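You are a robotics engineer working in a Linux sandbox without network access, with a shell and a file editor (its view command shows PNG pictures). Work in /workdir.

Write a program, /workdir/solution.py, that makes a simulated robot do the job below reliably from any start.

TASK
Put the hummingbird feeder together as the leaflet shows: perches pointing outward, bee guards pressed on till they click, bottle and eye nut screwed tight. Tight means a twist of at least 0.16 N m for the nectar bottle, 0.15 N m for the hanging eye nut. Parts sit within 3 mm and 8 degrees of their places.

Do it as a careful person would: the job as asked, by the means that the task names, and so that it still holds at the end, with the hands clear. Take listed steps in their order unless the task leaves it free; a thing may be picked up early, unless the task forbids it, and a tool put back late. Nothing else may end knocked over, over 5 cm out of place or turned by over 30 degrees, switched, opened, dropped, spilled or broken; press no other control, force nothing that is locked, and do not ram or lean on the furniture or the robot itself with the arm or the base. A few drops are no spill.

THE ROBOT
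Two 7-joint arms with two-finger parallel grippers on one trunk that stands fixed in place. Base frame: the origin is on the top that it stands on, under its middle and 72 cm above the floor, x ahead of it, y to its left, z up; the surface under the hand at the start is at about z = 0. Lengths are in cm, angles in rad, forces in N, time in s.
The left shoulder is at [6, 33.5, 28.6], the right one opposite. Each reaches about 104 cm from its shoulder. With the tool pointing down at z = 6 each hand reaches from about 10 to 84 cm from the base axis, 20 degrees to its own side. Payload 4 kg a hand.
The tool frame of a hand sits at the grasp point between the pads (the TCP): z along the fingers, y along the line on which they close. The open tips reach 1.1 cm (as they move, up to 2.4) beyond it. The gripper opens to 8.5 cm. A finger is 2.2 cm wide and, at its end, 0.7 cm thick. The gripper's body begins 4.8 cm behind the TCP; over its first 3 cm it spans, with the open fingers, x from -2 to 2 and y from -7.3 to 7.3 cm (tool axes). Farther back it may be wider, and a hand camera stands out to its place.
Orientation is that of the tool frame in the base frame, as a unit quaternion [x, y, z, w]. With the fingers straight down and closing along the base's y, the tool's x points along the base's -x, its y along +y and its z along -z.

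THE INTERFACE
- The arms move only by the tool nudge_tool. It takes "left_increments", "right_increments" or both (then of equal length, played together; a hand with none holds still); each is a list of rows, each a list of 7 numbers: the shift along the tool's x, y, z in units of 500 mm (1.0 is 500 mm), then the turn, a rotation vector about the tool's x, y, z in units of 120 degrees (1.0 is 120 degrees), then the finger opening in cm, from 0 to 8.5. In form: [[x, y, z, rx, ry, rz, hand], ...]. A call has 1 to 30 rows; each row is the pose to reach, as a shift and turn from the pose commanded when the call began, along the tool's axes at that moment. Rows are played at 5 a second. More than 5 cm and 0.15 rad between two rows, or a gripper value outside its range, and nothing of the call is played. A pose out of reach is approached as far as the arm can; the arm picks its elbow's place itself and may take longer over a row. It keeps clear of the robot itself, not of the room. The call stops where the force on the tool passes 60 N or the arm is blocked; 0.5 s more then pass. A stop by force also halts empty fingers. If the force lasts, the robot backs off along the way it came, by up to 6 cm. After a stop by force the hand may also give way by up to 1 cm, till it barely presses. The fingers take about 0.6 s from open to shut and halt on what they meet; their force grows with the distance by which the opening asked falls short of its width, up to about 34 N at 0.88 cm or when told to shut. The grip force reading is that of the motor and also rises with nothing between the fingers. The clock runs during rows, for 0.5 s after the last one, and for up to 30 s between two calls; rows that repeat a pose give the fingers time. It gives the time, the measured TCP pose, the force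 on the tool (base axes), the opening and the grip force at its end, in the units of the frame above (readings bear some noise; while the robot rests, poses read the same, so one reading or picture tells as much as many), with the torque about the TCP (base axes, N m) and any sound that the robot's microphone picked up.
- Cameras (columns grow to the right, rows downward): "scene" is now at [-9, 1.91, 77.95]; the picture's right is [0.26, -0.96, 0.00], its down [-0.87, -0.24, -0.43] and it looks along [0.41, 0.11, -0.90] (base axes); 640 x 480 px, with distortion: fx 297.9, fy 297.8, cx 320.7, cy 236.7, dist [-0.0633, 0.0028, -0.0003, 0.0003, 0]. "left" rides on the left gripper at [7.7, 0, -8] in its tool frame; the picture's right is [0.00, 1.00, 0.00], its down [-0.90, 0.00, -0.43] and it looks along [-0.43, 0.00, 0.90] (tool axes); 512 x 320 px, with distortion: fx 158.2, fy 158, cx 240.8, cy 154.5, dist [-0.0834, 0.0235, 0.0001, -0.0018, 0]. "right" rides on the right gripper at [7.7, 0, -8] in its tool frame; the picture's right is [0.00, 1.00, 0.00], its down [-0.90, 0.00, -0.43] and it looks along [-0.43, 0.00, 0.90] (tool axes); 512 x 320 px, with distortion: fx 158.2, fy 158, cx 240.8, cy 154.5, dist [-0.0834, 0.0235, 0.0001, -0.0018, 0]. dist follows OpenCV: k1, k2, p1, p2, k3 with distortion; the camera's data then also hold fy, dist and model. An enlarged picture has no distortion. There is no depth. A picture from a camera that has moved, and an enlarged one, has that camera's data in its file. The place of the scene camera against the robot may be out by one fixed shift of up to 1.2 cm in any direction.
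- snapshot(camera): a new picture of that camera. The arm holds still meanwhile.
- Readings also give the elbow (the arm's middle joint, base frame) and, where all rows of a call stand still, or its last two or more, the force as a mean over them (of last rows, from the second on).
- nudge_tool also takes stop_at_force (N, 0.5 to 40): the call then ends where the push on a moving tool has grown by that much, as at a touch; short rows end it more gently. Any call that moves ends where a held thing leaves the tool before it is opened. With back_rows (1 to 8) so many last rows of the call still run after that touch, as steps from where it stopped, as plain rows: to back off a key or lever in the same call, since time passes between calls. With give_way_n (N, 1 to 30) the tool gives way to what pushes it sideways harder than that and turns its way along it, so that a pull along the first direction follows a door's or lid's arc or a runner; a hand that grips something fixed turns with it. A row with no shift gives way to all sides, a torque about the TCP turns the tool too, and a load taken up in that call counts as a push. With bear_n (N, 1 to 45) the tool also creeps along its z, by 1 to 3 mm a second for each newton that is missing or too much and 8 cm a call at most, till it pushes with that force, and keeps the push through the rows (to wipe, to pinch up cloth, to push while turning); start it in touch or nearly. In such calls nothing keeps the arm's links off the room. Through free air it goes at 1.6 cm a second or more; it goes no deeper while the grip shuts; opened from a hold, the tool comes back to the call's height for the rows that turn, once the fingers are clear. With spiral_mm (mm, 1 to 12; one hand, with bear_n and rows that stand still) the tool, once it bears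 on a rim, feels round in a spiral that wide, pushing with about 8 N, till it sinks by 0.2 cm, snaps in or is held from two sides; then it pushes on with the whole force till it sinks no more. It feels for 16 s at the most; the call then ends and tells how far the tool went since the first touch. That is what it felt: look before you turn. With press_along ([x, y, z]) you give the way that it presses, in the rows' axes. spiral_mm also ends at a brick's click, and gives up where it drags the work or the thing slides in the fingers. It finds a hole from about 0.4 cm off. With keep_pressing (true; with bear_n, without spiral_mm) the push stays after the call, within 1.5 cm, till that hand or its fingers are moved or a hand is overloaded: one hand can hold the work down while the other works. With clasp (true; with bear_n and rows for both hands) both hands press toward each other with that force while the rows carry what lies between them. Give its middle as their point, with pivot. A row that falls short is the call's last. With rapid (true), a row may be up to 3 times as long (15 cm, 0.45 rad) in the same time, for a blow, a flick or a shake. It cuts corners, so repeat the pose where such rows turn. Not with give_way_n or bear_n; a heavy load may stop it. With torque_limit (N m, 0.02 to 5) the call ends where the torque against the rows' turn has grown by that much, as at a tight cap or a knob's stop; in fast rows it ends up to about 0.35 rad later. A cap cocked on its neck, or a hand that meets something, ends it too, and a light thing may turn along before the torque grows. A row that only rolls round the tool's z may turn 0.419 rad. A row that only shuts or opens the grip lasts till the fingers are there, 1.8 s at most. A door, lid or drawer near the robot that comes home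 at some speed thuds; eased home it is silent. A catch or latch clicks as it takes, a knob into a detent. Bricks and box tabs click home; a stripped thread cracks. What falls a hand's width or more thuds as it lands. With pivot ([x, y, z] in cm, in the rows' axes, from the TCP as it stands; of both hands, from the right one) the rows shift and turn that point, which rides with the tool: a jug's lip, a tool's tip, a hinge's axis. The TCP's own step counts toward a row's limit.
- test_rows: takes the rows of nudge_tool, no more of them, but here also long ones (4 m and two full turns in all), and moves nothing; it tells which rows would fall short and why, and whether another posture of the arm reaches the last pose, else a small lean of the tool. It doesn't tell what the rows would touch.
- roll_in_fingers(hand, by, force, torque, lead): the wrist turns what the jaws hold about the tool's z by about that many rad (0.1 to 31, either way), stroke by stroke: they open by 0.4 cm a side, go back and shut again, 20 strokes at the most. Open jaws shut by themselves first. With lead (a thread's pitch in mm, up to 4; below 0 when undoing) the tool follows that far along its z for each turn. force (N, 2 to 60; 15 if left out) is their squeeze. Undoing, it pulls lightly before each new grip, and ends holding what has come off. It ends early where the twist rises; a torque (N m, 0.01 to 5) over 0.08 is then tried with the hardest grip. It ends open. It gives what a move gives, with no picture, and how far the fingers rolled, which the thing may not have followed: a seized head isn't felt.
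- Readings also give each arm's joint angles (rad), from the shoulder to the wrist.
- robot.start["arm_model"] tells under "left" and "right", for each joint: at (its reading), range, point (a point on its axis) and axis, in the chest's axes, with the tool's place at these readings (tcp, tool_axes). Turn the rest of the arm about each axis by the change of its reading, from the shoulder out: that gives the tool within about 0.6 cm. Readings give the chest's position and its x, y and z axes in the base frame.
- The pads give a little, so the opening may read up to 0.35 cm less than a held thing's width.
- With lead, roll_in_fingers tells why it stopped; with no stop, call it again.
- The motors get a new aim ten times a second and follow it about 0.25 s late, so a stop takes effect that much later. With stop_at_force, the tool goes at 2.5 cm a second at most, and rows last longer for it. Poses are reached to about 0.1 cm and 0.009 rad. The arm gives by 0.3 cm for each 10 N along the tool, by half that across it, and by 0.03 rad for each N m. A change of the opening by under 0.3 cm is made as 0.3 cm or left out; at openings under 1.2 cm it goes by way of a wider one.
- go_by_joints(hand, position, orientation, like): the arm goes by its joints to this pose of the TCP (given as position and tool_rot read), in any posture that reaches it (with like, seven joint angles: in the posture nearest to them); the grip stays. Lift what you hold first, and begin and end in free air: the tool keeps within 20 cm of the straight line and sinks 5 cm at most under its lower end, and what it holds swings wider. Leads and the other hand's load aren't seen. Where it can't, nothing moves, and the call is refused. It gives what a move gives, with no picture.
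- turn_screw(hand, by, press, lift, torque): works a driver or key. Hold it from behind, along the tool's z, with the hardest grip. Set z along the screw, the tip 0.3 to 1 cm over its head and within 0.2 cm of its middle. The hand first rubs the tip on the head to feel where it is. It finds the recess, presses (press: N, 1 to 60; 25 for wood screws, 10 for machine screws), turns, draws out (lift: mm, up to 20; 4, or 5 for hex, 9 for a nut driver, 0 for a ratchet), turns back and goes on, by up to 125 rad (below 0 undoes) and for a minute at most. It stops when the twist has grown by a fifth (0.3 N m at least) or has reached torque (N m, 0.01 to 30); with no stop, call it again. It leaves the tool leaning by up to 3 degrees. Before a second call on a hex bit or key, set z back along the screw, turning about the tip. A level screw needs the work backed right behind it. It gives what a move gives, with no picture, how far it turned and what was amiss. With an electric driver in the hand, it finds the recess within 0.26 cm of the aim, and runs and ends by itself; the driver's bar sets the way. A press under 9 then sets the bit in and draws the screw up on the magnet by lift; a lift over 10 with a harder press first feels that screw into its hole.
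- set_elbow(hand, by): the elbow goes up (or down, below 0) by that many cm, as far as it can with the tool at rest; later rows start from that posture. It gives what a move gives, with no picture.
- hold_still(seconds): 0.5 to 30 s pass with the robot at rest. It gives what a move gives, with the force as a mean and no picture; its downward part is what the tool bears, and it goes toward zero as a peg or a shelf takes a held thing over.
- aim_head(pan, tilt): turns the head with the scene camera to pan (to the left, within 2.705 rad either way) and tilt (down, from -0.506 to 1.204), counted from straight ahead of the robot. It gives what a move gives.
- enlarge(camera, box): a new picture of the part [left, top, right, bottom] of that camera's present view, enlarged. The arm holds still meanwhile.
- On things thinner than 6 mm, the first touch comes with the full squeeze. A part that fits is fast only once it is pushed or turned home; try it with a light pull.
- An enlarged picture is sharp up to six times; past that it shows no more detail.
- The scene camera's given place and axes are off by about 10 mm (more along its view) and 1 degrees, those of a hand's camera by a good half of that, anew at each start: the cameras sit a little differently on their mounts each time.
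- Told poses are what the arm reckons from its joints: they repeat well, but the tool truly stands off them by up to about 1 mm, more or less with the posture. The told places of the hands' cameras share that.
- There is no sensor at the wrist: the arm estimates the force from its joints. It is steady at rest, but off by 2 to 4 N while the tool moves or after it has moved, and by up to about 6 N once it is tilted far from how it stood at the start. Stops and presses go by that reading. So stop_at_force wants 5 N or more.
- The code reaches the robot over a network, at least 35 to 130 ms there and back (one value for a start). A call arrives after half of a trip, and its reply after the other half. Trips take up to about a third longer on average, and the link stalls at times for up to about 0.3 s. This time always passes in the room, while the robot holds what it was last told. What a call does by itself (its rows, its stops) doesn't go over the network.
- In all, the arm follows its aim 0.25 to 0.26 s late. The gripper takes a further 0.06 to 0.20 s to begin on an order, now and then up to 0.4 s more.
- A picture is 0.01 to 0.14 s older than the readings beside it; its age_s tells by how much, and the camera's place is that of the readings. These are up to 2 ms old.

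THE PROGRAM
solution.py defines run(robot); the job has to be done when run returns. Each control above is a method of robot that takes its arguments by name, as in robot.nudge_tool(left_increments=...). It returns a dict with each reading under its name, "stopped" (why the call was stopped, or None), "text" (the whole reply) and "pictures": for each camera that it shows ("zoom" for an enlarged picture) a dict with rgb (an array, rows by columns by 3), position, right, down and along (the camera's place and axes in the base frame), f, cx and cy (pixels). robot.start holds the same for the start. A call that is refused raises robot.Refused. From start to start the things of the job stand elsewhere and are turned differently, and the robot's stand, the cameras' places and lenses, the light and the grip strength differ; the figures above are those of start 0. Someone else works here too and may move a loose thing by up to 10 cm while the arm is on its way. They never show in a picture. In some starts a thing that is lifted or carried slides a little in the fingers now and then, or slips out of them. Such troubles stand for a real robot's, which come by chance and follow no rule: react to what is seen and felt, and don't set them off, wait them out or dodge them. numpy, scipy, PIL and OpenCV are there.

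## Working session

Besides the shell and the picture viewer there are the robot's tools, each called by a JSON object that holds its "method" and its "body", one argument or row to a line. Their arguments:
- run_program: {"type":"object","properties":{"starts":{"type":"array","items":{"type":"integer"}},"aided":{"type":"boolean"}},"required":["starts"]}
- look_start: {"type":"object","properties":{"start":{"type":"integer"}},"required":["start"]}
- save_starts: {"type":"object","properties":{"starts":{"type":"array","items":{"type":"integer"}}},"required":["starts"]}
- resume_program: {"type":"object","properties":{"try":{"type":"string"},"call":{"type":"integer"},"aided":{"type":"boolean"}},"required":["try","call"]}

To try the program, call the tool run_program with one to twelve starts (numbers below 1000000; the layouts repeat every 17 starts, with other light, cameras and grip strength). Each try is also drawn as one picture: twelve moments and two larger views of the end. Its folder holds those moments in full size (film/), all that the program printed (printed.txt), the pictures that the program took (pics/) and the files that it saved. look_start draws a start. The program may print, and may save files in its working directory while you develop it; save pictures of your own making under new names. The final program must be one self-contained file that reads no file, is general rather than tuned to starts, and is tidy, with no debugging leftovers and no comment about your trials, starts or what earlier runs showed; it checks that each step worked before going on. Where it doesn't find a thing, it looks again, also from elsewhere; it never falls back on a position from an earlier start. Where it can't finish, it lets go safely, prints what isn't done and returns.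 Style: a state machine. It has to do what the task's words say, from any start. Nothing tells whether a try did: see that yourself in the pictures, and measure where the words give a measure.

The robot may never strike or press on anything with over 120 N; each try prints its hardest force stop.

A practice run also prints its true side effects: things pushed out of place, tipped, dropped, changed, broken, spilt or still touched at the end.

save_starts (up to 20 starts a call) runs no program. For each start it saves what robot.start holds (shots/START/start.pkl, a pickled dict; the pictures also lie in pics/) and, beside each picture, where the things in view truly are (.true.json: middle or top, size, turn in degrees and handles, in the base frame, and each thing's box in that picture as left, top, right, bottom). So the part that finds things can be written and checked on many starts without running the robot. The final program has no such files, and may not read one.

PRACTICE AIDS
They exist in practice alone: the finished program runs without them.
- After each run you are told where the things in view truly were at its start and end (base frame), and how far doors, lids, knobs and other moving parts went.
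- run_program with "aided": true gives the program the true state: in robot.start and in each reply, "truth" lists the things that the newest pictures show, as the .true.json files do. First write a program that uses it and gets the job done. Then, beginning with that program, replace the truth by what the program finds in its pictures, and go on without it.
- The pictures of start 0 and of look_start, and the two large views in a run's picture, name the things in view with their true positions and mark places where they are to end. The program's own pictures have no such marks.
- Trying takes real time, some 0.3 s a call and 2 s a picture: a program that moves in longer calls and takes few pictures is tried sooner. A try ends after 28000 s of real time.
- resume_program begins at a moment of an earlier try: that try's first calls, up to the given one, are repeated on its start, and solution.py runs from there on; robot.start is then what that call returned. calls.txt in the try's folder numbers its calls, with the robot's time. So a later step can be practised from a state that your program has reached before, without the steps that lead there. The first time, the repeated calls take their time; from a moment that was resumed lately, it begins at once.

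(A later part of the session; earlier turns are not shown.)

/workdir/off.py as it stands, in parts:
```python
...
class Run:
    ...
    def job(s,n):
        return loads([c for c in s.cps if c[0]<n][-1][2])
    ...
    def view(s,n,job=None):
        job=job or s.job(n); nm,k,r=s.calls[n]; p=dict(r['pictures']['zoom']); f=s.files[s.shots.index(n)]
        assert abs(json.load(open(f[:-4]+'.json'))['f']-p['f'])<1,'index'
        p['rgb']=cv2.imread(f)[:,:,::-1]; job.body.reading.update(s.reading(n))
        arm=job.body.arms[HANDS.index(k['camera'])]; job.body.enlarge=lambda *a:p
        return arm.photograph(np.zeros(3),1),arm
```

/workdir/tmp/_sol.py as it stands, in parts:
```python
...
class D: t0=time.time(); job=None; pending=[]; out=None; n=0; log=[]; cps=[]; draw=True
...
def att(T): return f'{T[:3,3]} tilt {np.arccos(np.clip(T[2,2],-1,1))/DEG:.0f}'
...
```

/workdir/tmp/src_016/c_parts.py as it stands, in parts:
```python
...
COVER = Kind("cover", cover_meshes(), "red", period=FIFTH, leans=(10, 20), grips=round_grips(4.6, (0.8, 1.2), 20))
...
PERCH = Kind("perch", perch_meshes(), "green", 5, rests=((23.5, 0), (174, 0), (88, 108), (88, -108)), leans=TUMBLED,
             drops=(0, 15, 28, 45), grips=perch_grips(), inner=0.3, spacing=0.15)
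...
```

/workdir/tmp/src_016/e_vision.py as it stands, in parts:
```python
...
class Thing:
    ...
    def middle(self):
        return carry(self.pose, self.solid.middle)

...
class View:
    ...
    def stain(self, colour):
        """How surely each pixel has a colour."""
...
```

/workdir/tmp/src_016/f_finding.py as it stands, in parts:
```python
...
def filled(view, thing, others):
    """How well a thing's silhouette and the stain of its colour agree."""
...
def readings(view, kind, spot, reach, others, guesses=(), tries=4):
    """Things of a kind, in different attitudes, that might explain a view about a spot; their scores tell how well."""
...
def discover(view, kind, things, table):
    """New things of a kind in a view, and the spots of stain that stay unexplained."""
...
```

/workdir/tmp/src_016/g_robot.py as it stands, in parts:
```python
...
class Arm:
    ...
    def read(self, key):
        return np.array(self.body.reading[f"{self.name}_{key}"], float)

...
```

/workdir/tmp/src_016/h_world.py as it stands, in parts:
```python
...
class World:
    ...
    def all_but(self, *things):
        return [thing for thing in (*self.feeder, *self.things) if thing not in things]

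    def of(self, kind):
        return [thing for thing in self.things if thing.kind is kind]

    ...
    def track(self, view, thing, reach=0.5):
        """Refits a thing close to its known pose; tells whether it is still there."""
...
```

View /workdir/tmp/b.png

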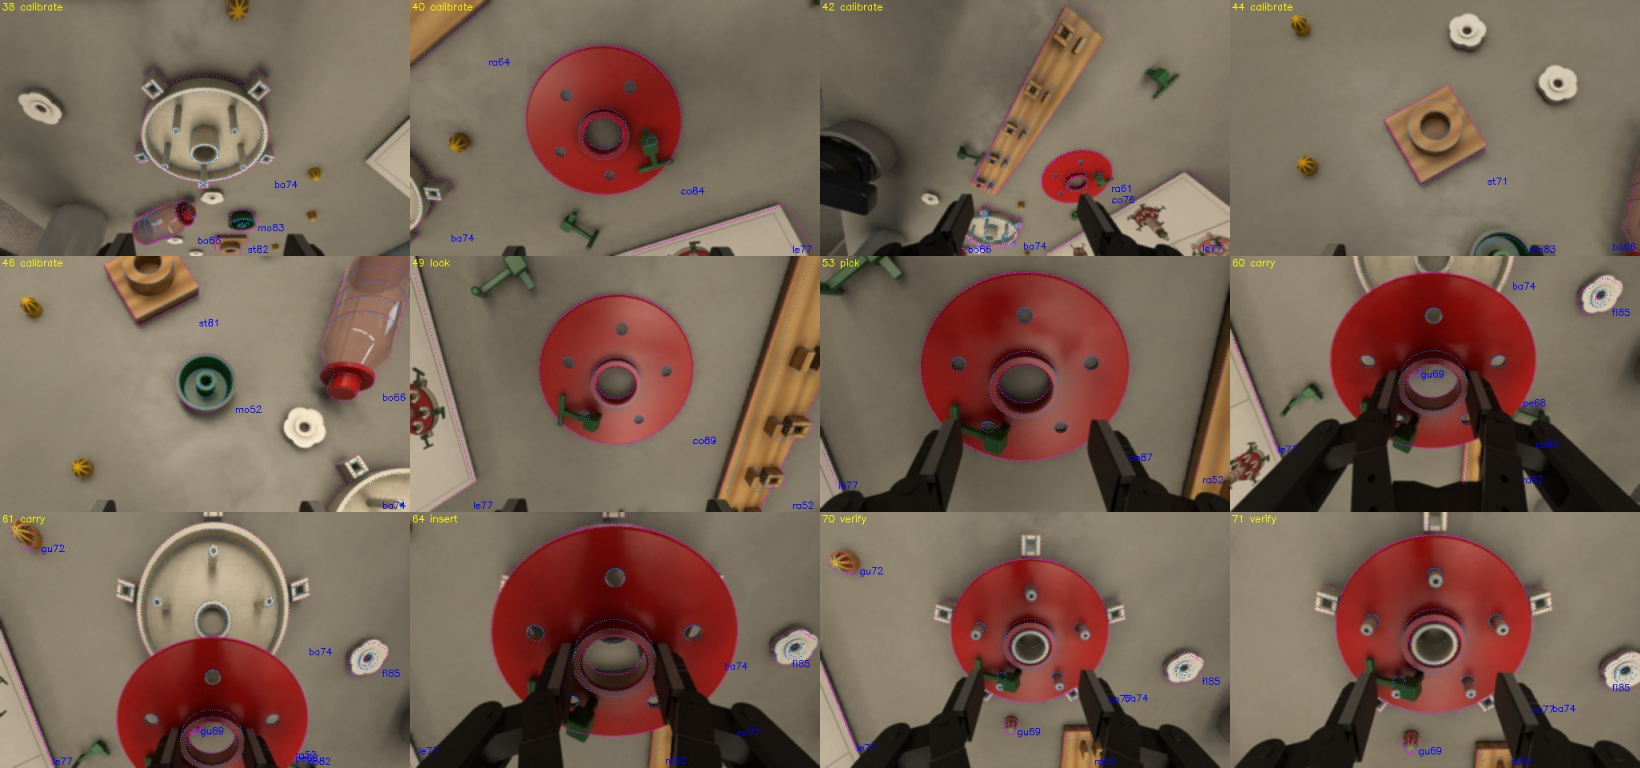

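```bash
cd /workdir; cat src/h_world.py
```

```text
# ---------------------------------------------------------------- what is known about the table

CEILING = 105.0
FURNITURE = (LEAFLET, RACK, STAND)


def ball_room(balls, obstacles, limit):
    """For each ball its clearance from a set of balls, up to a limit."""
    centres, radii = balls[:, :3], balls[:, 3]
    outside = norm(np.clip(obstacles[:, :3], centres.min(axis=0), centres.max(axis=0)) - obstacles[:, :3])
    near = obstacles[outside < obstacles[:, 3] + radii.max() + limit]
    return (cdist(centres, near[:, :3]) - near[:, 3]).min(axis=1, initial=np.inf) - radii


def lies_over(upper, lower):
    """How many points of one thing lie straight above points of another."""
    above, below = upper.cloud, lower.cloud
    distance, nearest = cKDTree(below[:, :2]).query(above[:, :2], distance_upper_bound=0.6 * lower.kind.spacing)
    hit = np.isfinite(distance)
    return np.sum(above[hit, 2] > below[nearest[hit], 2] + 0.1) * upper.kind.spacing ** 2


class World:
    """The table, the feeder as far as it is built, and the other things."""

    def __init__(self, trunk):
        self.trunk, self.table, self.wall, self.feeder, self.things = trunk, None, np.inf, [], []
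        self.hints, self.cells, self.visits = [], np.zeros((0, 3)), np.zeros(0)

    @property
    def basin(self):
        return self.feeder[0]

    @property
    def loose(self):
        return [thing for thing in self.things if thing.kind in PARTS]

    def all_but(self, *things):
        return [thing for thing in (*self.feeder, *self.things) if thing not in things]

    def of(self, kind):
        return [thing for thing in self.things if thing.kind is kind]

    def set_table(self, table, leaflet, shoulders):
        """Takes the table with its y axis toward the wall, which is behind the leaflet."""
        if table.pose[:3, 1] @ leaflet.pose[:3, 0] < 0:
            table.pose = table.pose @ turn(Z * PI)
        self.table = table
        self.wall = max(TABLE_SIZE[1] / 2 - 1.5, carry(inverse(table.pose), shoulders)[:, 1].max() + 8.5)
        self.things = [leaflet] + [thing for thing in self.things if thing.kind is not LEAFLET]

    def clearance(self, balls, obstacles, skip=(), limit=0.5, floor=1.0):
        """The least clearance of each set of balls from the room, the things and some other balls.

        Height above the table counts with the weight `floor`.
        """
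        flat = balls.reshape(-1, 4)
        centres, radii = flat[:, :3], flat[:, 3]
        room = np.minimum(floor * (centres[:, 2] - radii - 0.1) + radii, CEILING - centres[:, 2])
        if self.table:
            local = carry(inverse(self.table.pose), centres)
            beyond = (np.abs(local[:, :2]) - TABLE_SIZE / 2).max(axis=1)
            room = np.minimum(room, np.maximum(20 - beyond, centres[:, 2] - 33))
            ahead = self.wall - local[:, 1] - radii
            room = np.minimum(room, np.maximum(6 * ahead, ahead) + radii)
        room = np.minimum(room - radii, ball_room(flat, obstacles, limit))
        low, high = centres.min(axis=0), centres.max(axis=0)
        for thing in self.all_but(*skip):
            reach = radii + thing.doubt + limit
            if norm(np.clip(thing.middle, low, high) - thing.middle) < thing.solid.radius + reach.max():
                room = np.minimum(room, thing.distance(centres, reach) - radii - thing.doubt)
        return np.minimum(room.reshape(balls.shape[:-1]).min(axis=-1), limit)

    def riders(self, part):
        """The loose things that would be lifted with a part."""
        return [thing for thing in neighbours(self.loose, part.middle, part.solid.radius)
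                if thing is not part and lies_over(thing, part) > max(0.4, lies_over(part, thing))]

    def in_sight(self, view, points, besides=None):
        """Which points a view shows."""
        points = np.atleast_2d(points)
        solids = [*shapes(self.all_but(besides)), *view.screens]
        return view.open_to(points) & ~hidden(view, view.local(points), solids)

    def track(self, view, thing, reach=0.5):
        """Refits a thing close to its known pose; tells whether it is still there."""
        others = neighbours(self.all_but(thing), thing.middle, thing.solid.radius + 8)
        near = view.around(thing.middle, thing.solid.radius + reach + 1, 60 / thing.solid.radius + 10)
        trial = Thing(thing.kind, thing.pose)
        slide(near, trial, reach, others)
        fit([trial.expect(SNUG)], [near], reaches_for(near, trial, 0.12), others)
        trial.score = rate(near, trial, others)
        if trial.score > 0.8 * GOOD:
            thing.pose, thing.score, thing.doubt = trial.pose, trial.score, doubt_in(view, thing)
        return trial.score > 0.8 * GOOD

    def observe(self, view, kinds=BY_SIZE):
        """Brings what is known about the things up to date with a view."""
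        if len(self.cells) and view.screens:
            self.visits += 0.5 * self.in_sight(view, self.cells) * (norm(self.cells - view.pose[:3, 3]) < 45)
        stale = []
        for thing in list(self.things):
            if thing.kind in kinds and self.in_sight(view, thing.cloud[::len(thing.solid.cloud) // 30], thing).mean() > 0.6:
                if thing.doubt > 0.3 or filled(view, thing, self.all_but(thing)) < 0.5:
                    stale.append(thing)
        self.things = [thing for thing in self.things if thing not in stale]
        self.hints = [(kind, spot) for kind, spot in self.hints if kind not in kinds or not self.in_sight(view, spot)[0]]
        for kind in kinds:
            for old in [thing for thing in stale if thing.kind is kind]:
                guesses = [old.pose] if kind in FURNITURE or old.doubt < 0.5 else []
                new = recognise(view, kind, old.middle, old.doubt + 0.4, self.all_but(), guesses, 3)
                if new and new.score > GOOD and not clashes(new, self.all_but()):
                    old.pose, old.score, old.doubt = new.pose, new.score, doubt_in(view, new)
                    self.things.append(old)
                elif kind in FURNITURE:
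                    self.things.append(old)
            if sum(thing.kind is kind for thing in self.feeder) < kind.count:
                found, odd = discover(view, kind, self.all_but(), self.table)
                self.hints += [(kind, spot) for spot in odd]
                self.admit(view, kind, [thing for thing in found if self.is_possible(thing)])

    def is_possible(self, thing):
        """Whether a thing would lie clear of the robot's trunk."""
        return ball_room(moved_balls(thing.pose, thing.kind.balls), self.trunk, 1).min() > -0.8

    def admit(self, view, kind, found):
        """Adds new things of a kind, and forgets the least certain ones if there are too many."""
        for thing in found:
            thing.doubt = doubt_in(view, thing)
        known = sorted(found + self.of(kind), key=lambda thing: (thing.failures > 1, thing.doubt, -thing.score))
        room = kind.count - sum(thing.kind is kind for thing in self.feeder)
        self.things = [thing for thing in self.things if thing.kind is not kind] + known[:room]
        self.hints += [(kind, thing.middle) for thing in known[room:]]

    def refit_feeder(self, view, others, reach, spread):
        """The motion that takes the feeder to where a view shows it, and how well it fits there."""
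        others = [*neighbours(self.things, self.basin.middle, 20), *others]
        trial = [Thing(thing.kind, thing.pose) for thing in self.feeder]
        outlines = [Outline(view, thing, [other for other in (*others, *trial) if other is not thing]) for thing in trial]
        guide = max(outlines, key=lambda outline: outline.weight.sum() * outline.thing.solid.radius ** 0.5)
        middle = carry(guide.thing.pose, guide.points).mean(axis=0) if len(guide.points) else guide.thing.middle
        moved = view.on_level(view.project(middle) + guide.best_shift(reach * view.scale(middle))[1], middle[2])
        displace(trial, shift(moved - middle))
        trial[0].expect(spread).belief = shift(*trial[0].pose[:2, 3], 0) @ turn(Z * heading(trial[0].pose))
        fit(trial[:1], [view], reaches_for(view, guide.thing, 0.15), others, riders=trial[1:])
        keyed = [thing for thing in trial if thing.kind.period and thing.kind is not COVER]
        agreement = np.average([thing.score for thing in keyed], weights=[thing.seen + 1e-6 for thing in keyed])
        return trial[0].pose @ inverse(self.basin.pose), guide.thing.score, agreement

    def track_feeder(self, view, others=()):
        """Refits the feeder as a whole, close to its known pose; tells whether it is still there."""
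        motion, score, agreement = self.refit_feeder(view, others, 0.6, FLAT)
        found = agreement > 0.37 and (score > 0.4 or len(self.feeder) > 6)
        if found:
            displace(self.feeder, motion)
        return found

    def find_feeder(self, view, others=()):
        """Looks for the feeder farther afield, should it have been moved; tells whether it is found."""
        if self.track_feeder(view, others):
            return True
        before, spots = self.basin.pose, grid(self.basin.middle, 14, 0.5)
        riders = [(thing.kind, (inverse(before) @ thing.pose).round(6)) for thing in self.feeder[1:]]
        basin = find_basin(view, spots[on_table(self.table, spots, 5)], [*self.things, *others], riders)
        if not basin or basin.score < 0.25:
            return False
        near = view.around(basin.middle, 14, 14)

        def merit(pose):
            marks = [(kind.colour, carry(pose @ seat, kind.solid.cloud[::15])) for kind, seat in riders if seat[:2, 3].any()]
            return (sum(sample(near.stain(colour), near.project(points)[None]).mean() for colour, points in marks)
                    - 0.1 * gap(pose, before)[1])

        spins = np.arange(0, 120, 1 if len(riders) > 5 else 24) * PI / 60
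        motion = max((basin.pose @ turn(Z * spin) for spin in spins), key=merit) @ inverse(before)
        displace(self.feeder, motion)
        if self.track_feeder(view, others):
            return True
        displace(self.feeder, inverse(motion))
        return False


def doubt_in(view, thing):
    """How far off a pose may be that was found in a view."""
    return 0.9 if not view.screens else 0.5 if view.scale(thing.middle) < 14 else 0.15
```

```bash
cd /workdir; cat src/f_finding.py
```

```text
# ---------------------------------------------------------------- finding things

GOOD, SURE = 0.45, 0.62


def stitch(tiles, size=(1920, 1440)):
    """One picture made of enlarged parts of the same view, the middle one in the middle of the list."""
    def lens(picture):
        return np.array([[picture["f"], 0, picture["cx"]], [0, picture["f"], picture["cy"]], [0, 0, 1]])

    whole = dict(tiles[len(tiles) // 2], cx=size[0] / 2, cy=size[1] / 2, rgb=np.zeros((*size[::-1], 3), np.uint8))
    for tile in tiles:
        mapping = lens(whole) @ told_pose(whole)[:3, :3].T @ told_pose(tile)[:3, :3] @ np.linalg.inv(lens(tile))
        part = cv2.warpPerspective(np.ascontiguousarray(tile["rgb"]), mapping, size, borderMode=cv2.BORDER_REPLICATE)
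        filled = cv2.warpPerspective(np.ones(tile["rgb"].shape[:2], np.uint8), mapping, size) > 0
        shared = filled & whole["rgb"].any(axis=2)
        gain = np.median((whole["rgb"][shared] + 1.0) / (part[shared] + 1.0)) if shared.sum() > 500 else 1.0
        whole["rgb"][filled] = np.clip(part[filled] * gain, 1, 255)
    return whole


def polygon(corners, step):
    """Points along a closed line, and its directions there."""
    corners = np.asarray(corners, float)
    sides = np.roll(corners, -1, axis=0) - corners
    counts = np.ceil(norm(sides) / step).astype(int)
    points = [corner + np.outer((np.arange(n) + 0.5) / n, side) for corner, side, n in zip(corners, sides, counts)]
    return np.vstack(points), np.repeat(unit(sides), counts, axis=0)


def circle(radius, height, count=40):
    return [(radius * np.cos(a), radius * np.sin(a), height) for a in np.arange(count) * 2 * PI / count]


def grid(middle, reach, step):
    """Points on the table about a middle."""
    steps = np.arange(-reach, reach + step / 2, step)
    return np.array([(middle[0] + x, middle[1] + y, 0.0) for x in steps for y in steps])


def vote(view, line, spots, yaws, shrink, apart=5.0, count=4):
    """The poses on the table at which a line of edges agrees best with the picture."""
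    field = np.pad(view.field(shrink) * np.isinf(view.depth[::shrink, ::shrink, None]), ((1, 1), (1, 1), (0, 0)))
    scores = np.zeros((len(yaws), len(spots)))
    offsets = (spots @ view.pose[:3, :3]).astype(np.float32)
    for row, yaw in zip(scores, yaws):
        points = view.local(carry(turn(Z * yaw), line[0])).astype(np.float32)
        for point, way in zip(points, carry(turn(Z * yaw), line[1]) @ view.pose[:3, :3]):
            local = offsets + point
            cells = np.clip(view.pixels(local) / shrink + 1.5, 0, np.array(field.shape[1::-1]) - 1).astype(int)
            nx, ny = local[:, 1] * way[2] - local[:, 2] * way[1], local[:, 2] * way[0] - local[:, 0] * way[2]
            fx, fy = field[cells[:, 1], cells[:, 0]].T
            row += (fx * (nx * nx - ny * ny) + fy * 2 * nx * ny) / (nx * nx + ny * ny + 1e-9)
    poses = []
    while len(poses) < count and scores.max() > 0:
        yaw, spot = np.unravel_index(scores.argmax(), scores.shape)
        poses.append(shift(spots[spot]) @ turn(Z * yaws[yaw]))
        scores[:, norm(spots - spots[spot]) < apart] = 0
    return poses


def reaches_for(view, thing, doubt):
    """Search widths in pixels for a fit that starts up to `doubt` cm off."""
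    scale = view.scale(thing.middle)
    return np.geomspace(max(doubt * scale, 2.0), max(0.03 * scale, 1.2), 4 if doubt * scale > 4 else 3)


def best_spin(view, thing, others, reach=0.4):
    """Turns a thing about its own z axis, and slides it, to where its edges agree best."""
    start, tried = thing.pose, []
    count = int(np.clip(thing.kind.period * thing.solid.radius / 0.35, 5, 16))
    for spin in wrap(np.arange(count) * thing.kind.period / count, thing.kind.period):
        thing.pose = start @ turn(Z * spin)
        tried.append((slide(view, thing, reach, others), thing.pose))
    thing.pose = max(tried, key=lambda pair: pair[0])[1]


def find_table(view):
    corners = np.array([(-1, -1, 0), (1, -1, 0), (1, 1, 0), (-1, 1, 0)]) * np.r_[TABLE_SIZE / 2, 0]
    spots = grid((25, 0), 60, 2.5)
    spots = spots[(norm(spots) < 62) & (spots[:, 0] > -10)]
    coarse = view.around(view.on_level(view.size / 2, 0), 999, 3)
    tones = np.dstack(hues(coarse.rgb))

    def tones_at(points):
        return sample(tones, coarse.project(points[coarse.open_to(points)])[None])[0]

    grey = np.median(tones_at(grid((25, 0), 20, 2)), axis=0)
    tables = [Thing(TABLE, pose, 3.0) for pose in vote(view, polygon(corners, 7), spots, np.arange(0, PI, 2 * DEG), 12, count=6)]
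    for table in tables:
        fit([table.expect((3, 3, 0.02, 0.001, 0.001, 0.1))], [coarse], (6, 4, 3))
        border = tones_at(np.vstack([carry(table.pose, polygon(corners - inset * np.sign(corners), 2)[0]) for inset in (3, 6)]))
        table.score *= table.seen * np.mean((np.abs(border - grey) < (0.07, 0.07, 0.6)).all(axis=1)) ** 3
    return max(tables, key=lambda table: table.score, default=None)


def on_table(table, points, margin=0.0):
    return (np.abs(carry(inverse(table.pose), points)[..., :2]) < TABLE_SIZE / 2 - margin).all(axis=-1)


def find_leaflet(view, table):
    sheet = carry(SHEET, [(0, -21.2, 0), (0, 21.2, 0), (0, 21.2, 30.3), (0, -21.2, 30.3)])
    spots = grid(table.middle, 76, 1.5)
    spots = spots[on_table(table, spots, 8)]
    coarse = view.around(table.middle, 999, 4)
    found = []
    for back in heading(table.pose) + np.array([PI / 2, -PI / 2]):
        for pose in vote(view, polygon(sheet, 4), spots, back + np.arange(-45, 46, 3) * DEG, 9, count=3):
            found.append(Thing(LEAFLET, pose, 3.0))
            fit([found[-1].expect((3, 3, 0.02, 0.001, 0.001, 0.2))], [coarse], (6, 4, 2))
    printed = np.maximum(coarse.stain("red"), coarse.stain("green"))
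    found = [thing for thing in found if printed[coarse.silhouette(shapes([thing]))].sum() > 100]
    return max(found, key=lambda thing: thing.score * thing.seen, default=None)


def find_basin(view, spots, others=(), riders=()):
    """The basin, standing at one of the spots on the table; riders are (kind, pose in its frame) pairs."""
    rim = polygon(circle(7.2, 2.35) if riders else circle(6.82, 2.0), 2)
    scale = view.scale(spots.mean(axis=0))
    found = []
    for pose in vote(view, rim, spots, [0.0], int(np.clip(0.5 * scale, 2, 14))):
        basin = Thing(BASIN, pose)
        near = view.around(basin.middle, 12, 14)
        best_spin(near, basin, [*others, *(Thing(kind, pose @ seat) for kind, seat in riders if not seat[:2, 3].any())], 0.8)
        tops = [Thing(kind, basin.pose @ seat) for kind, seat in riders[:1]]
        fit([basin.expect(FLAT)], [near], reaches_for(near, basin, 0.3), others, riders=tops)
        basin.score = np.mean([thing.score * min(2 * thing.seen, 1) for thing in (basin, *tops)])
        found.append(basin)
    return max(found, key=lambda thing: thing.score, default=None)


def sight_basin(view, basin):
    """The bare basin's pose as one view alone shows it, not far from where it was."""
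    found, trials = find_basin(view, grid(basin.middle, 6, 0.4)), []
    if not found:
        raise Trouble("the basin is no longer where it was")
    for depth in (0, -1, 1):
        trials.append(Thing(BASIN, shift(depth * unit(found.middle - view.pose[:3, 3])) @ found.pose))
        fit([trials[-1].expect(FREE)], [view], (5, 3, 2, 1.2))
        if trials[-1].score > 0.7:
            break
    return BASIN.twin_near(max(trials, key=lambda trial: trial.score).pose, basin.pose)


def calibrate_eye(eye, views, poses, basin):
    """Fits a camera's correction and the basin's pose to views and what each shows; tells whether they agree."""
    for attempt in range(4):
        basin.pose = align_eye(eye, views, [sight_basin(view, basin) for view in views] if attempt else poses, BASIN.solid)
        fit([basin.expect(FLAT)], views, (4, 2, 1.2), eyes=[eye])
        if basin.score > 0.68:
            break
    return basin.score > 0.55


def unexplained(view, colour, things):
    """The stain of a colour that none of the things accounts for, and the pixels that tell nothing."""
    def painted(kinds):
        return view.silhouette([(solid, thing.pose) for thing in things if thing.kind in kinds
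                                for paint, solid in thing.kind.paints if paint == colour], rim)

    rim = 1 + 0.2 * view.scale(view.on_level(view.size / 2, 0))
    robot = np.isfinite(view.depth) | view.silhouette(view.screens, rim)
    taken = painted((*BY_SIZE, LEAFLET))
    if colour == "white":
        covered = view.silhouette(shapes(thing for thing in things if thing.kind is COVER))
        taken |= robot | (painted([BASIN]) & ~covered)
    tall = [thing for thing in things if thing.kind not in (COVER, RACK, STAND, BASIN)]
    return view.stain(colour) * ~taken, taken | robot | view.silhouette(shapes(tall))


def level_at(view, spot, others):
    """The height of the flat top that a view shows where it shows a spot."""
    levels = [(thing, thing.pose[2, 3] + DECKS[thing.kind]) for thing in others if thing.kind in DECKS]
    return max((level for thing, level in levels
                if thing.distance(view.on_level(view.project([spot]), level), 1.0)[0] < 0.3), default=0.0)


def shadows(view, kind, spot, reach, others):
    """Poses about a spot whose silhouettes cover most of the unexplained stain, the likeliest first."""
    size = kind.solid.radius
    near = view.around(spot, size + reach + 1, min(14 / size, 0.8 / kind.spacing))
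    stain, blank = (cv2.resize(np.float32(image), tuple(near.size), interpolation=cv2.INTER_AREA)
                    for image in unexplained(view.around(spot, size + reach + 1, 16), kind.colour, others))
    worth = np.where(blank > 0.5, 1.2 * stain - 0.2, 2 * stain - 1 + 0.4 * (kind is MOAT))
    half, span = int(1.25 * size * near.scale(spot)) + 2, int(reach * near.scale(spot)) + 1
    corner = np.rint(near.project(spot)).astype(int) - half - span
    cells = np.stack(np.meshgrid(*[np.arange(2 * (half + span) + 1)] * 2), -1) + corner
    worth = cv2.remap(worth, np.float32(cells), None, cv2.INTER_NEAREST, borderValue=-0.1)
    windows = np.lib.stride_tricks.sliding_window_view(worth, (2 * half + 1,) * 2).reshape((2 * span + 1) ** 2, -1)
    attitudes = shift(Z * level_at(view, spot, others) * (size < 4)) @ kind.attitudes
    middles, poses = carry(attitudes, [kind.solid.middle])[:, 0], attitudes.copy()
    poses[:, :3, 3] += near.on_level(near.project(spot), middles[:, 2:]) - middles
    lens = np.column_stack([near.focal * np.eye(3, 2), np.r_[near.centre - near.project(spot) + half + 0.5, 1]])
    cameras = np.float32(lens @ (inverse(near.pose) @ poses)[:, :3])
    cloud = np.float32(np.vstack([kind.solid.cloud.T, np.ones(len(kind.solid.cloud))]))
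    stamps = np.zeros((len(poses), (2 * half + 1) ** 2), np.float32)
    for batch in np.array_split(np.arange(len(poses)), len(poses) // 100 + 1):
        rays = cameras[batch] @ cloud
        marks = np.clip(rays[:, :2] / np.maximum(rays[:, 2:], 1), 0, 2 * half).astype(np.int32)
        stamps[batch[:, None], marks[:, 1] * (2 * half + 1) + marks[:, 0]] = 1
    scores = stamps @ windows.T
    moves = np.column_stack(np.divmod(scores.argmax(axis=1), 2 * span + 1)[::-1]) - span
    places, scores = near.on_level(corner + half + span + moves, middles[:, 2:]), scores.max(axis=1)
    likely = scores > np.maximum(0.6 * scores.max(), 0.1 * stamps.sum(axis=1))
    return [(shift(places[k] - middles[k]) @ attitudes[k], kind.ranks[k]) for k in np.argsort(-scores) if likely[k]]


def filled(view, thing, others):
    """How well a thing's silhouette and the stain of its colour agree."""
    near = view.around(thing.middle, thing.solid.radius + 1, 16)
    stain, blank = unexplained(near, thing.kind.colour, others)
    inside = near.silhouette([(thing.solid, thing.pose)])
    about = cv2.dilate(np.uint8(inside), np.ones((2 * int(0.5 * near.scale(thing.middle)) + 1,) * 2, np.uint8)) > 0
    telling = inside & (~blank | (stain > 0.5))
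    return stain[telling].sum() / (max(telling.sum(), 0.6 * inside.sum()) + 0.5 * stain[about & ~inside].sum() + 4)


def rate(view, thing, others):
    """How well a fitted thing explains a view, from 0 to 1."""
    colour = filled(view, thing, others) if view.open_to(thing.middle) else 0.0
    return thing.score * min(1.0, colour / 0.7) * min(1.0, thing.seen / 0.4)


def neighbours(things, point, reach):
    return [thing for thing in things if norm(thing.middle - point) < reach + thing.solid.radius]


def varied(hints, kind, count):
    """The likeliest of the hints that differ from each other, beginning with the ways of lying at rest."""
    long_axis = X if kind.period > PI else Z
    firsts = [hint for rank in (USUAL, RESTING) for hint in [hint for hint in hints if hint[1] == rank][:1]]
    chosen = []
    for pose, rank in firsts + hints[:300]:
        if len(chosen) < count and all(
                angle(pose[2, :3], other[2, :3]) + angle(pose[:3, :3] @ long_axis, other[:3, :3] @ long_axis) > 0.6
                for other, _ in chosen):
            chosen.append((pose, rank))
    return chosen


def readings(view, kind, spot, reach, others, guesses=(), tries=4):
    """Things of a kind, in different attitudes, that might explain a view about a spot; their scores tell how well."""
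    size = kind.solid.radius
    others = neighbours(others, spot, size + reach + 8)
    hints = varied(shadows(view, kind, spot, reach, others), kind, tries)
    view = view.around(spot, size + reach + 1.5, 24 if size < 4 else 12)
    for pose, rank in hints[:1] + [(guess, LEANING) for guess in guesses] + hints[1:]:
        thing = Thing(kind, pose)
        if size < 4 and view.scale(spot) < 14:
            thing.score = filled(view, thing, others) - (0.07, 0.18, 0.24)[rank]
        else:
            if 0 < kind.period < PI / 2:
                best_spin(view, thing, others, 0.3 + 0.04 * size)
            fit([thing.expect(FLAT if rank != LEANING and size > 4 else LOOSE)], [view],
                reaches_for(view, thing, 0.2 + 0.03 * size), others)
            thing = settled(view, thing, others)
            thing.score *= plausibility(thing)
        yield thing


def plausibility(thing):
    """Round parts are seldom found other than in their usual rest."""
    unusual = thing.kind.period < PI and abs(thing.pose[2, 2] - thing.kind.rests[0][2, 2]) > 0.15
    return 0.92 if unusual else 1.0


def recognise(view, kind, spot, reach, others, guesses=(), tries=4):
    """The thing of a kind that best explains a view about a spot."""
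    found = []
    for thing in readings(view, kind, spot, reach, others, guesses, tries):
        found.append(thing)
        if thing.score > 0.65 and kind.period < PI:
            break
    return max(found, key=lambda thing: thing.score, default=None)


def cross_check(own, other, thing, others):
    """Refits a thing that was found in its own view to agree with another; its score tells how well it does."""
    toward = own.pose[:3, 3] - thing.middle
    poses = [shift(toward * lift / toward[2]) @ thing.pose for lift in sorted(np.arange(-1.5, 3.6, 0.3), key=abs)]
    thing.pose = max(poses, key=lambda pose: filled(other, Thing(thing.kind, pose), others))
    views = [view.around(thing.middle, thing.solid.radius + 1, 24) for view in (own, other)]
    fit([thing.expect(LOOSE)], views, (8, 5, 3, 3), others)
    ratings = []
    for view in views:
        alone = Thing(thing.kind, thing.pose)
        fit([alone.expect((0.15, 0.15, 0.05, 0.02, 0.02, 0.03))], [view], (3, 2, 1.2), others)
        ratings.append(rate(view, alone, others))
    thing.score = np.mean(ratings) * plausibility(thing)
    return thing


def best_of_both(first, second, found, others):
    """The reading of a found thing that best explains two views of it."""
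    checked = []
    for own, other, reach in ((first, second, 0.5), (second, first, 2.0)):
        things = list(readings(own, found.kind, found.middle, reach, others, [found.pose] * (own is first), 5))
        checked += [cross_check(own, other, thing, others) for thing in sorted(things, key=lambda thing: -thing.score)[:3]]
    return max(checked, key=lambda thing: thing.score)


def lies_flat(thing):
    """Whether a thing rests on the bare table."""
    pose, tip = thing.kind.at_rest(thing.pose)
    return tip < 0.12 and norm(pose[:3, 3] - thing.pose[:3, 3]) < 0.25


def settled(view, thing, others):
    """The thing with its rating as score, laid flat on the table if that fits about as well."""
    thing.score = 0.9 * rate(view, thing, others)
    pose, tip = thing.kind.at_rest(thing.pose)
    if tip < 0.35:
        flat, eye = Thing(thing.kind, pose), view.pose[:3, 3]
        flat.pose = shift(eye + (thing.middle - eye) * (flat.middle - eye)[2] / (thing.middle - eye)[2] - flat.middle) @ pose
        give = 0.003 if abs(pose[2, 2]) > 0.99 else 0.04
        fit([flat.expect((1, 1, 0.08, give, give, 1))], [view], reaches_for(view, flat, 0.12)[-2:], others)
        flat.score = rate(view, flat, others)
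        if flat.score > thing.score:
            return flat
    return thing


def discover(view, kind, things, table):
    """New things of a kind in a view, and the spots of stain that stay unexplained."""
    middle = view.on_level(view.size / 2, 0)
    small = view.around(middle, 999, 2.5)
    stain = unexplained(view.around(middle, 999, 8), kind.colour, things)[0]
    ground = small.on_level(np.stack(np.meshgrid(*map(np.arange, small.size)), -1), 0.8)
    stain = cv2.resize(stain, tuple(small.size), interpolation=cv2.INTER_AREA) * on_table(table, ground, 1.0)
    size = kind.solid.radius
    found, odd = [], []
    for _ in range(2 * kind.count + 2):
        density = cv2.GaussianBlur(stain, (0, 0), min(0.5 * size, 2.0) * small.scale(middle))
        row, column = np.unravel_index(density.argmax(), density.shape)
        if density[row, column] < (0.09 if kind in (PERCH, NUT) else 0.16):
            break
        spot = ground[row, column]
        thing = recognise(view, kind, spot, 0.8 * size + 0.3, [*things, *found], tries=3)
        if thing is not None and thing.score > GOOD and not clashes(thing, [*things, *found]):
            found.append(thing)
            stain[small.silhouette(shapes([thing]), 1) | (norm(ground - spot) < 0.4)] = 0
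        else:
            odd.append(spot)
            stain[norm(ground - spot) < max(size, 2.0)] = 0
    return found, odd


def clashes(thing, others):
    """Whether much of a thing would lie in the same place as another."""
    return any(np.mean(other.distance(thing.cloud[::7], 0.3) < 0.2) > 0.45 for other in neighbours(others, thing.middle, 0))
```

```bash
cd /workdir; cat > tmp/u2.py <<'E'
exec(open('off.py').read())
R=Run('016_start65')
for n in (49,53,70,124,196):
    j=R.job(n); D.job=j; v,arm=R.view(n,j); w=j.world
    print(n,[(k.name,s.round(1)) for k,s in w.hints],[ (t.middle.round(1),round(t.score,2)) for t in w.of(PERCH)])
    if n==49: w.track(v,w.of(COVER)[0],1.0)
    f,o=discover(v,PERCH,w.all_but(),w.table)
    print('  found',[(t.middle.round(1),round(t.score,2)) for t in f],o)
    for s in o:
        for t in readings(v,PERCH,s,2.5,w.all_but(),(),5): print('    ',att(t.pose),round(t.score,2),round(t.seen,2),round(filled(v,t,w.all_but()),2))
    st=v.stain('green'); cv2.imwrite(f'tmp/s{n}.png',np.hstack([v.rgb[:,:,::-1].clip(0,255),np.dstack([st*255]*3)]).astype(np.uint8))
cv2.imwrite('tmp/a.png',np.vstack([cv2.imread(f'tmp/s{n}.png') for n in (49,53,124)]))
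E
OMP_NUM_THREADS=1 python tmp/u2.py; grep -n -A22 'def stain' src/e_vision.py; grep -n -B1 -A14 'def hues' src/e_vision.py; grep -n 'DECKS' src/*.py
```

```text
49 [('rack', array([ 27.7, -68. ,   0.8])), ('stand', array([ 27.7, -68. ,   0.8])), ('cover', array([ 11.9, -34.8,   0.8])), ('cover', array([ 21.7, -32.1,   0.8])), ('cover', array([ 27.8, -27.3,   0.8])), ('rack', array([ 35.2, -46. ,   0.8])), ('rack', array([ 27. , -67.9,   0.8])), ('stand', array([ 27. , -67.9,   0.8])), ('ant moat', array([35.7, 34. ,  0.8])), ('ant moat', array([16.8,  8.6,  0.8])), ('ant moat', array([19. , 37.6,  0.8])), ('ant moat', array([45.9,  4.5,  0.8])), ('flower', array([17.8, 37.6,  0.8])), ('flower', array([17.6,  8.9,  0.8])), ('flower', array([35.6, 33.6,  0.8])), ('flower', array([51.5,  5.5,  0.8])), ('perch', array([42.4, 16.7,  0.8])), ('eye nut', array([ 41.3, -63.4,   0.8])), ('eye nut', array([31.8,  0.6,  0.8])), ('eye nut', array([ 47.1, -49.5,   0.8])), ('bee guard', array([23.2, 31.4,  0.8])), ('bee guard', array([21. , 24.8,  0.8])), ('bee guard', array([ 36.3, -48.3,   0.8]))] [(array([35.5, 33.5,  0.6]), np.float64(0.77)), (array([19. , 37.5,  0.6]), np.float64(0.7)), (array([16.6,  8.6,  0.6]), np.float64(0.68)), (array([46.6,  5.1,  1.2]), np.float64(0.5))]
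   0 track True [-0.15 -0.62 -0.08 -0.95  0.03 -0.17] z -0.10 s 0.89
  found [] [array([41.46, 16.39,  0.8 ])]
53 [('rack', array([ 27.7, -68. ,   0.8])), ('stand', array([ 27.7, -68. ,   0.8])), ('cover', array([ 11.9, -34.8,   0.8])), ('cover', array([ 21.7, -32.1,   0.8])), ('cover', array([ 27.8, -27.3,   0.8])), ('rack', array([ 35.2, -46. ,   0.8])), ('rack', array([ 27. , -67.9,   0.8])), ('stand', array([ 27. , -67.9,   0.8])), ('ant moat', array([35.7, 34. ,  0.8])), ('ant moat', array([16.8,  8.6,  0.8])), ('ant moat', array([19. , 37.6,  0.8])), ('flower', array([17.8, 37.6,  0.8])), ('flower', array([17.6,  8.9,  0.8])), ('flower', array([35.6, 33.6,  0.8])), ('eye nut', array([ 41.3, -63.4,   0.8])), ('eye nut', array([31.8,  0.6,  0.8])), ('eye nut', array([ 47.1, -49.5,   0.8])), ('bee guard', array([23.2, 31.4,  0.8])), ('bee guard', array([ 36.3, -48.3,   0.8])), ('ant moat', array([45.4,  3. ,  0.8])), ('flower', array([45.1,  3. ,  0.8])), ('flower', array([52.9,  2.9,  0.8])), ('flower', array([17.4, 16.9,  0.8])), ('perch', array([45.4,  3. ,  0.8])), ('perch', array([41.5, 16.4,  0.8])), ('perch', array([48.4,  5. ,  0.8])), ('eye nut', array([20.2, 10.6,  0.8])), ('eye nut', array([20.7, 25. ,  0.8])), ('bee guard', array([20.2, 10.6,  0.8])), ('bee guard', array([20.4, 24.3,  0.8])), ('bee guard', array([20.1, 17.4,  0.8]))] [(array([35.5, 33.5,  0.6]), np.float64(0.77)), (array([19. , 37.5,  0.6]), np.float64(0.7)), (array([16.6,  8.6,  0.6]), np.float64(0.68))]
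  found [] [array([47.24,  3.71,  0.8 ]), array([40.98, 16.8 ,  0.8 ])]
     [43.65 15.35  1.44] tilt 145 0.28 0.56 0.56
     [40.3  15.92  2.53] tilt 160 0.44 0.76 0.62
     [40.39 15.44  2.96] tilt 152 0.45 0.77 0.62
     [40.32 16.06  2.35] tilt 161 0.43 0.78 0.63
     [43.3  14.48  1.49] tilt 88 0.36 0.5 0.56
70 [('rack', array([ 27.7, -68. ,   0.8])), ('stand', array([ 27.7, -68. ,   0.8])), ('cover', array([ 11.9, -34.8,   0.8])), ('cover', array([ 21.7, -32.1,   0.8])), ('cover', array([ 27.8, -27.3,   0.8])), ('rack', array([ 35.2, -46. ,   0.8])), ('rack', array([ 27. , -67.9,   0.8])), ('stand', array([ 27. , -67.9,   0.8])), ('ant moat', array([35.7, 34. ,  0.8])), ('ant moat', array([16.8,  8.6,  0.8])), ('ant moat', array([19. , 37.6,  0.8])), ('flower', array([17.8, 37.6,  0.8])), ('flower', array([17.6,  8.9,  0.8])), ('flower', array([35.6, 33.6,  0.8])), ('eye nut', array([ 41.3, -63.4,   0.8])), ('eye nut', array([31.8,  0.6,  0.8])), ('eye nut', array([ 47.1, -49.5,   0.8])), ('bee guard', array([23.2, 31.4,  0.8])), ('bee guard', array([ 36.3, -48.3,   0.8])), ('ant moat', array([45.4,  3. ,  0.8])), ('flower', array([45.1,  3. ,  0.8])), ('flower', array([52.9,  2.9,  0.8])), ('flower', array([17.4, 16.9,  0.8])), ('perch', array([45.4,  3. ,  0.8])), ('perch', array([41.5, 16.4,  0.8])), ('perch', array([48.4,  5. ,  0.8])), ('eye nut', array([20.2, 10.6,  0.8])), ('eye nut', array([20.7, 25. ,  0.8])), ('bee guard', array([20.2, 10.6,  0.8])), ('bee guard', array([20.4, 24.3,  0.8])), ('bee guard', array([20.1, 17.4,  0.8]))] [(array([35.5, 33.5,  0.6]), np.float64(0.77)), (array([19. , 37.5,  0.6]), np.float64(0.7)), (array([16.6,  8.6,  0.6]), np.float64(0.68))]
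  found [] [array([32.44, -6.66,  0.8 ])]
124 [('rack', array([ 27.7, -68. ,   0.8])), ('stand', array([ 27.7, -68. ,   0.8])), ('cover', array([ 11.9, -34.8,   0.8])), ('rack', array([ 35.2, -46. ,   0.8])), ('rack', array([ 27. , -67.9,   0.8])), ('stand', array([ 27. , -67.9,   0.8])), ('ant moat', array([35.7, 34. ,  0.8])), ('ant moat', array([16.8,  8.6,  0.8])), ('ant moat', array([19. , 37.6,  0.8])), ('flower', array([17.8, 37.6,  0.8])), ('flower', array([17.6,  8.9,  0.8])), ('flower', array([35.6, 33.6,  0.8])), ('eye nut', array([ 41.3, -63.4,   0.8])), ('eye nut', array([ 47.1, -49.5,   0.8])), ('bee guard', array([23.2, 31.4,  0.8])), ('bee guard', array([ 36.3, -48.3,   0.8])), ('flower', array([52.9,  2.9,  0.8])), ('flower', array([17.4, 16.9,  0.8])), ('eye nut', array([20.2, 10.6,  0.8])), ('eye nut', array([20.7, 25. ,  0.8])), ('bee guard', array([20.2, 10.6,  0.8])), ('bee guard', array([20.4, 24.3,  0.8])), ('bee guard', array([20.1, 17.4,  0.8])), ('rack', array([ 46.5, -18.7,   0.8])), ('stand', array([ 46.5, -18.7,   0.8])), ('flower', array([ 46.5, -18.7,   0.8])), ('flower', array([ 28.3, -24.7,   0.8])), ('eye nut', array([ 45.8, -19. ,   0.8])), ('rack', array([31.9, -0.2,  0.8])), ('stand', array([31.9, -0.2,  0.8])), ('ant moat', array([45.7,  3.8,  0.8])), ('eye nut', array([31.9, -0.2,  0.8])), ('eye nut', array([20.5, 10.8,  0.8])), ('bee guard', array([20.5, 10.8,  0.8]))] [(array([46.4,  4.7,  1.2]), 0.74), (array([35.5, 33.5,  0.6]), np.float64(0.77)), (array([19. , 37.5,  0.6]), np.float64(0.7)), (array([16.6,  8.6,  0.6]), np.float64(0.68))]
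  found [] [array([32.29, -7.99,  0.8 ])]
196 [('rack', array([ 27.7, -68. ,   0.8])), ('stand', array([ 27.7, -68. ,   0.8])), ('cover', array([ 11.9, -34.8,   0.8])), ('rack', array([ 35.2, -46. ,   0.8])), ('rack', array([ 27. , -67.9,   0.8])), ('stand', array([ 27. , -67.9,   0.8])), ('ant moat', array([35.7, 34. ,  0.8])), ('ant moat', array([16.8,  8.6,  0.8])), ('ant moat', array([19. , 37.6,  0.8])), ('flower', array([17.8, 37.6,  0.8])), ('flower', array([17.6,  8.9,  0.8])), ('flower', array([35.6, 33.6,  0.8])), ('eye nut', array([ 41.3, -63.4,   0.8])), ('eye nut', array([ 47.1, -49.5,   0.8])), ('bee guard', array([23.2, 31.4,  0.8])), ('bee guard', array([ 36.3, -48.3,   0.8])), ('flower', array([52.9,  2.9,  0.8])), ('flower', array([17.4, 16.9,  0.8])), ('eye nut', array([20.2, 10.6,  0.8])), ('eye nut', array([20.7, 25. ,  0.8])), ('bee guard', array([20.2, 10.6,  0.8])), ('bee guard', array([20.4, 24.3,  0.8])), ('bee guard', array([20.1, 17.4,  0.8])), ('rack', array([ 46.5, -18.7,   0.8])), ('stand', array([ 46.5, -18.7,   0.8])), ('flower', array([ 46.5, -18.7,   0.8])), ('flower', array([ 28.3, -24.7,   0.8])), ('eye nut', array([ 45.8, -19. ,   0.8])), ('rack', array([31.9, -0.2,  0.8])), ('stand', array([31.9, -0.2,  0.8])), ('ant moat', array([45.7,  3.8,  0.8])), ('eye nut', array([31.9, -0.2,  0.8])), ('eye nut', array([20.5, 10.8,  0.8])), ('bee guard', array([20.5, 10.8,  0.8])), ('eye nut', array([20.8, 24.3,  0.8])), ('bee guard', array([20.8, 24.3,  0.8]))] [(array([46.4,  4.7,  1.2]), 0.74), (array([35.5, 33.5,  0.6]), np.float64(0.77)), (array([19. , 37.5,  0.6]), np.float64(0.7)), (array([16.6,  8.6,  0.6]), np.float64(0.68))]
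  found [] [array([ 32.57, -12.37,   0.8 ])]
166:    def stain(self, colour):
167-        """How surely each pixel has a colour."""
168-        if colour not in self.made:
169-            red, yellow, light = hues(self.rgb)
170-            red, yellow = red - self.cast[0], yellow - self.cast[1]
171-            scale = self.scale(self.on_level(self.size / 2, 0))
172-            if colour == "red":
173-                stain = ramp(red, 0.07, 0.18) * ramp(yellow - 0.2 * red, 0.15, 0.05)
174-            elif colour == "green":
175-                stain = ramp(red, -0.1, -0.3) * ramp(yellow, 0.0, 0.12)
176-            elif colour == "gold":
177-                stain = ramp(yellow - red, 0.15, 0.4) * ramp(yellow, 0.35, 0.55) * ramp(red, -0.12, -0.02)
178-                pad = np.ones((int(np.clip(0.9 * scale, 3, 60)),) * 2, np.uint8)
179-                pale = cv2.dilate(stain, pad) * ramp(yellow - red, 0.08, 0.2) * ramp(red, -0.12, -0.02) * ramp(light, 4.7, 4.9)
180-                glare = cv2.morphologyEx(stain, cv2.MORPH_CLOSE, pad) * ramp(light, 5.3, 5.4)
181-                stain = np.max([stain, pale, glare], axis=0)
182-            elif colour == "wood":
183-                stain = ramp(yellow, 0.1, 0.2) * ramp(red, 0.0, 0.06) * ramp(yellow - 0.3 * red, 0.0, 0.1)
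184-            else:
185-                size = int(np.clip(2.4 * scale, 5, 250))
186-                lift = cv2.morphologyEx(light, cv2.MORPH_TOPHAT, np.ones((size, size), np.uint8))
187-                stain = ramp(lift, 0.1, 0.22) * ramp(np.hypot(red, yellow), 0.3, 0.2)
188-            self.made[colour] = (stain * ramp(light, 2.7, 3.0)).astype(np.float32)
66-
67:def hues(rgb):
68-    """Redness, yellowness and lightness, all on a logarithmic scale."""
69-    red, green, blue = np.moveaxis(np.log(rgb + 8), -1, 0)
70-    return red - green, green - blue, (red + green + blue) / 3
71-
72-
73-class View:
74-    """An enlarged picture, which has no distortion, and the parts of the robot that hide things in it."""
75-
76-    def __init__(self, picture, eye, screens=(), balls=None):
77-        self.eye, self.told, self.screens = eye, told_pose(picture), list(screens)
78-        self.focal, self.centre = picture["f"], np.array([picture["cx"], picture["cy"]])
79-        self.rgb = cv2.GaussianBlur(np.asarray(picture["rgb"], np.float32), (0, 0), 0.8)
80-        self.size, self.made, self.focus = np.array(self.rgb.shape[1::-1]), {}, (np.zeros(3), np.inf)
81-        red, yellow, light = hues(self.rgb[::4, ::4])
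src/c_parts.py:192:DECKS = {COVER: 0.35, RACK: 1.1, STAND: 1.1}
src/f_finding.py:174:    levels = [(thing, thing.pose[2, 3] + DECKS[thing.kind]) for thing in others if thing.kind in DECKS]
```

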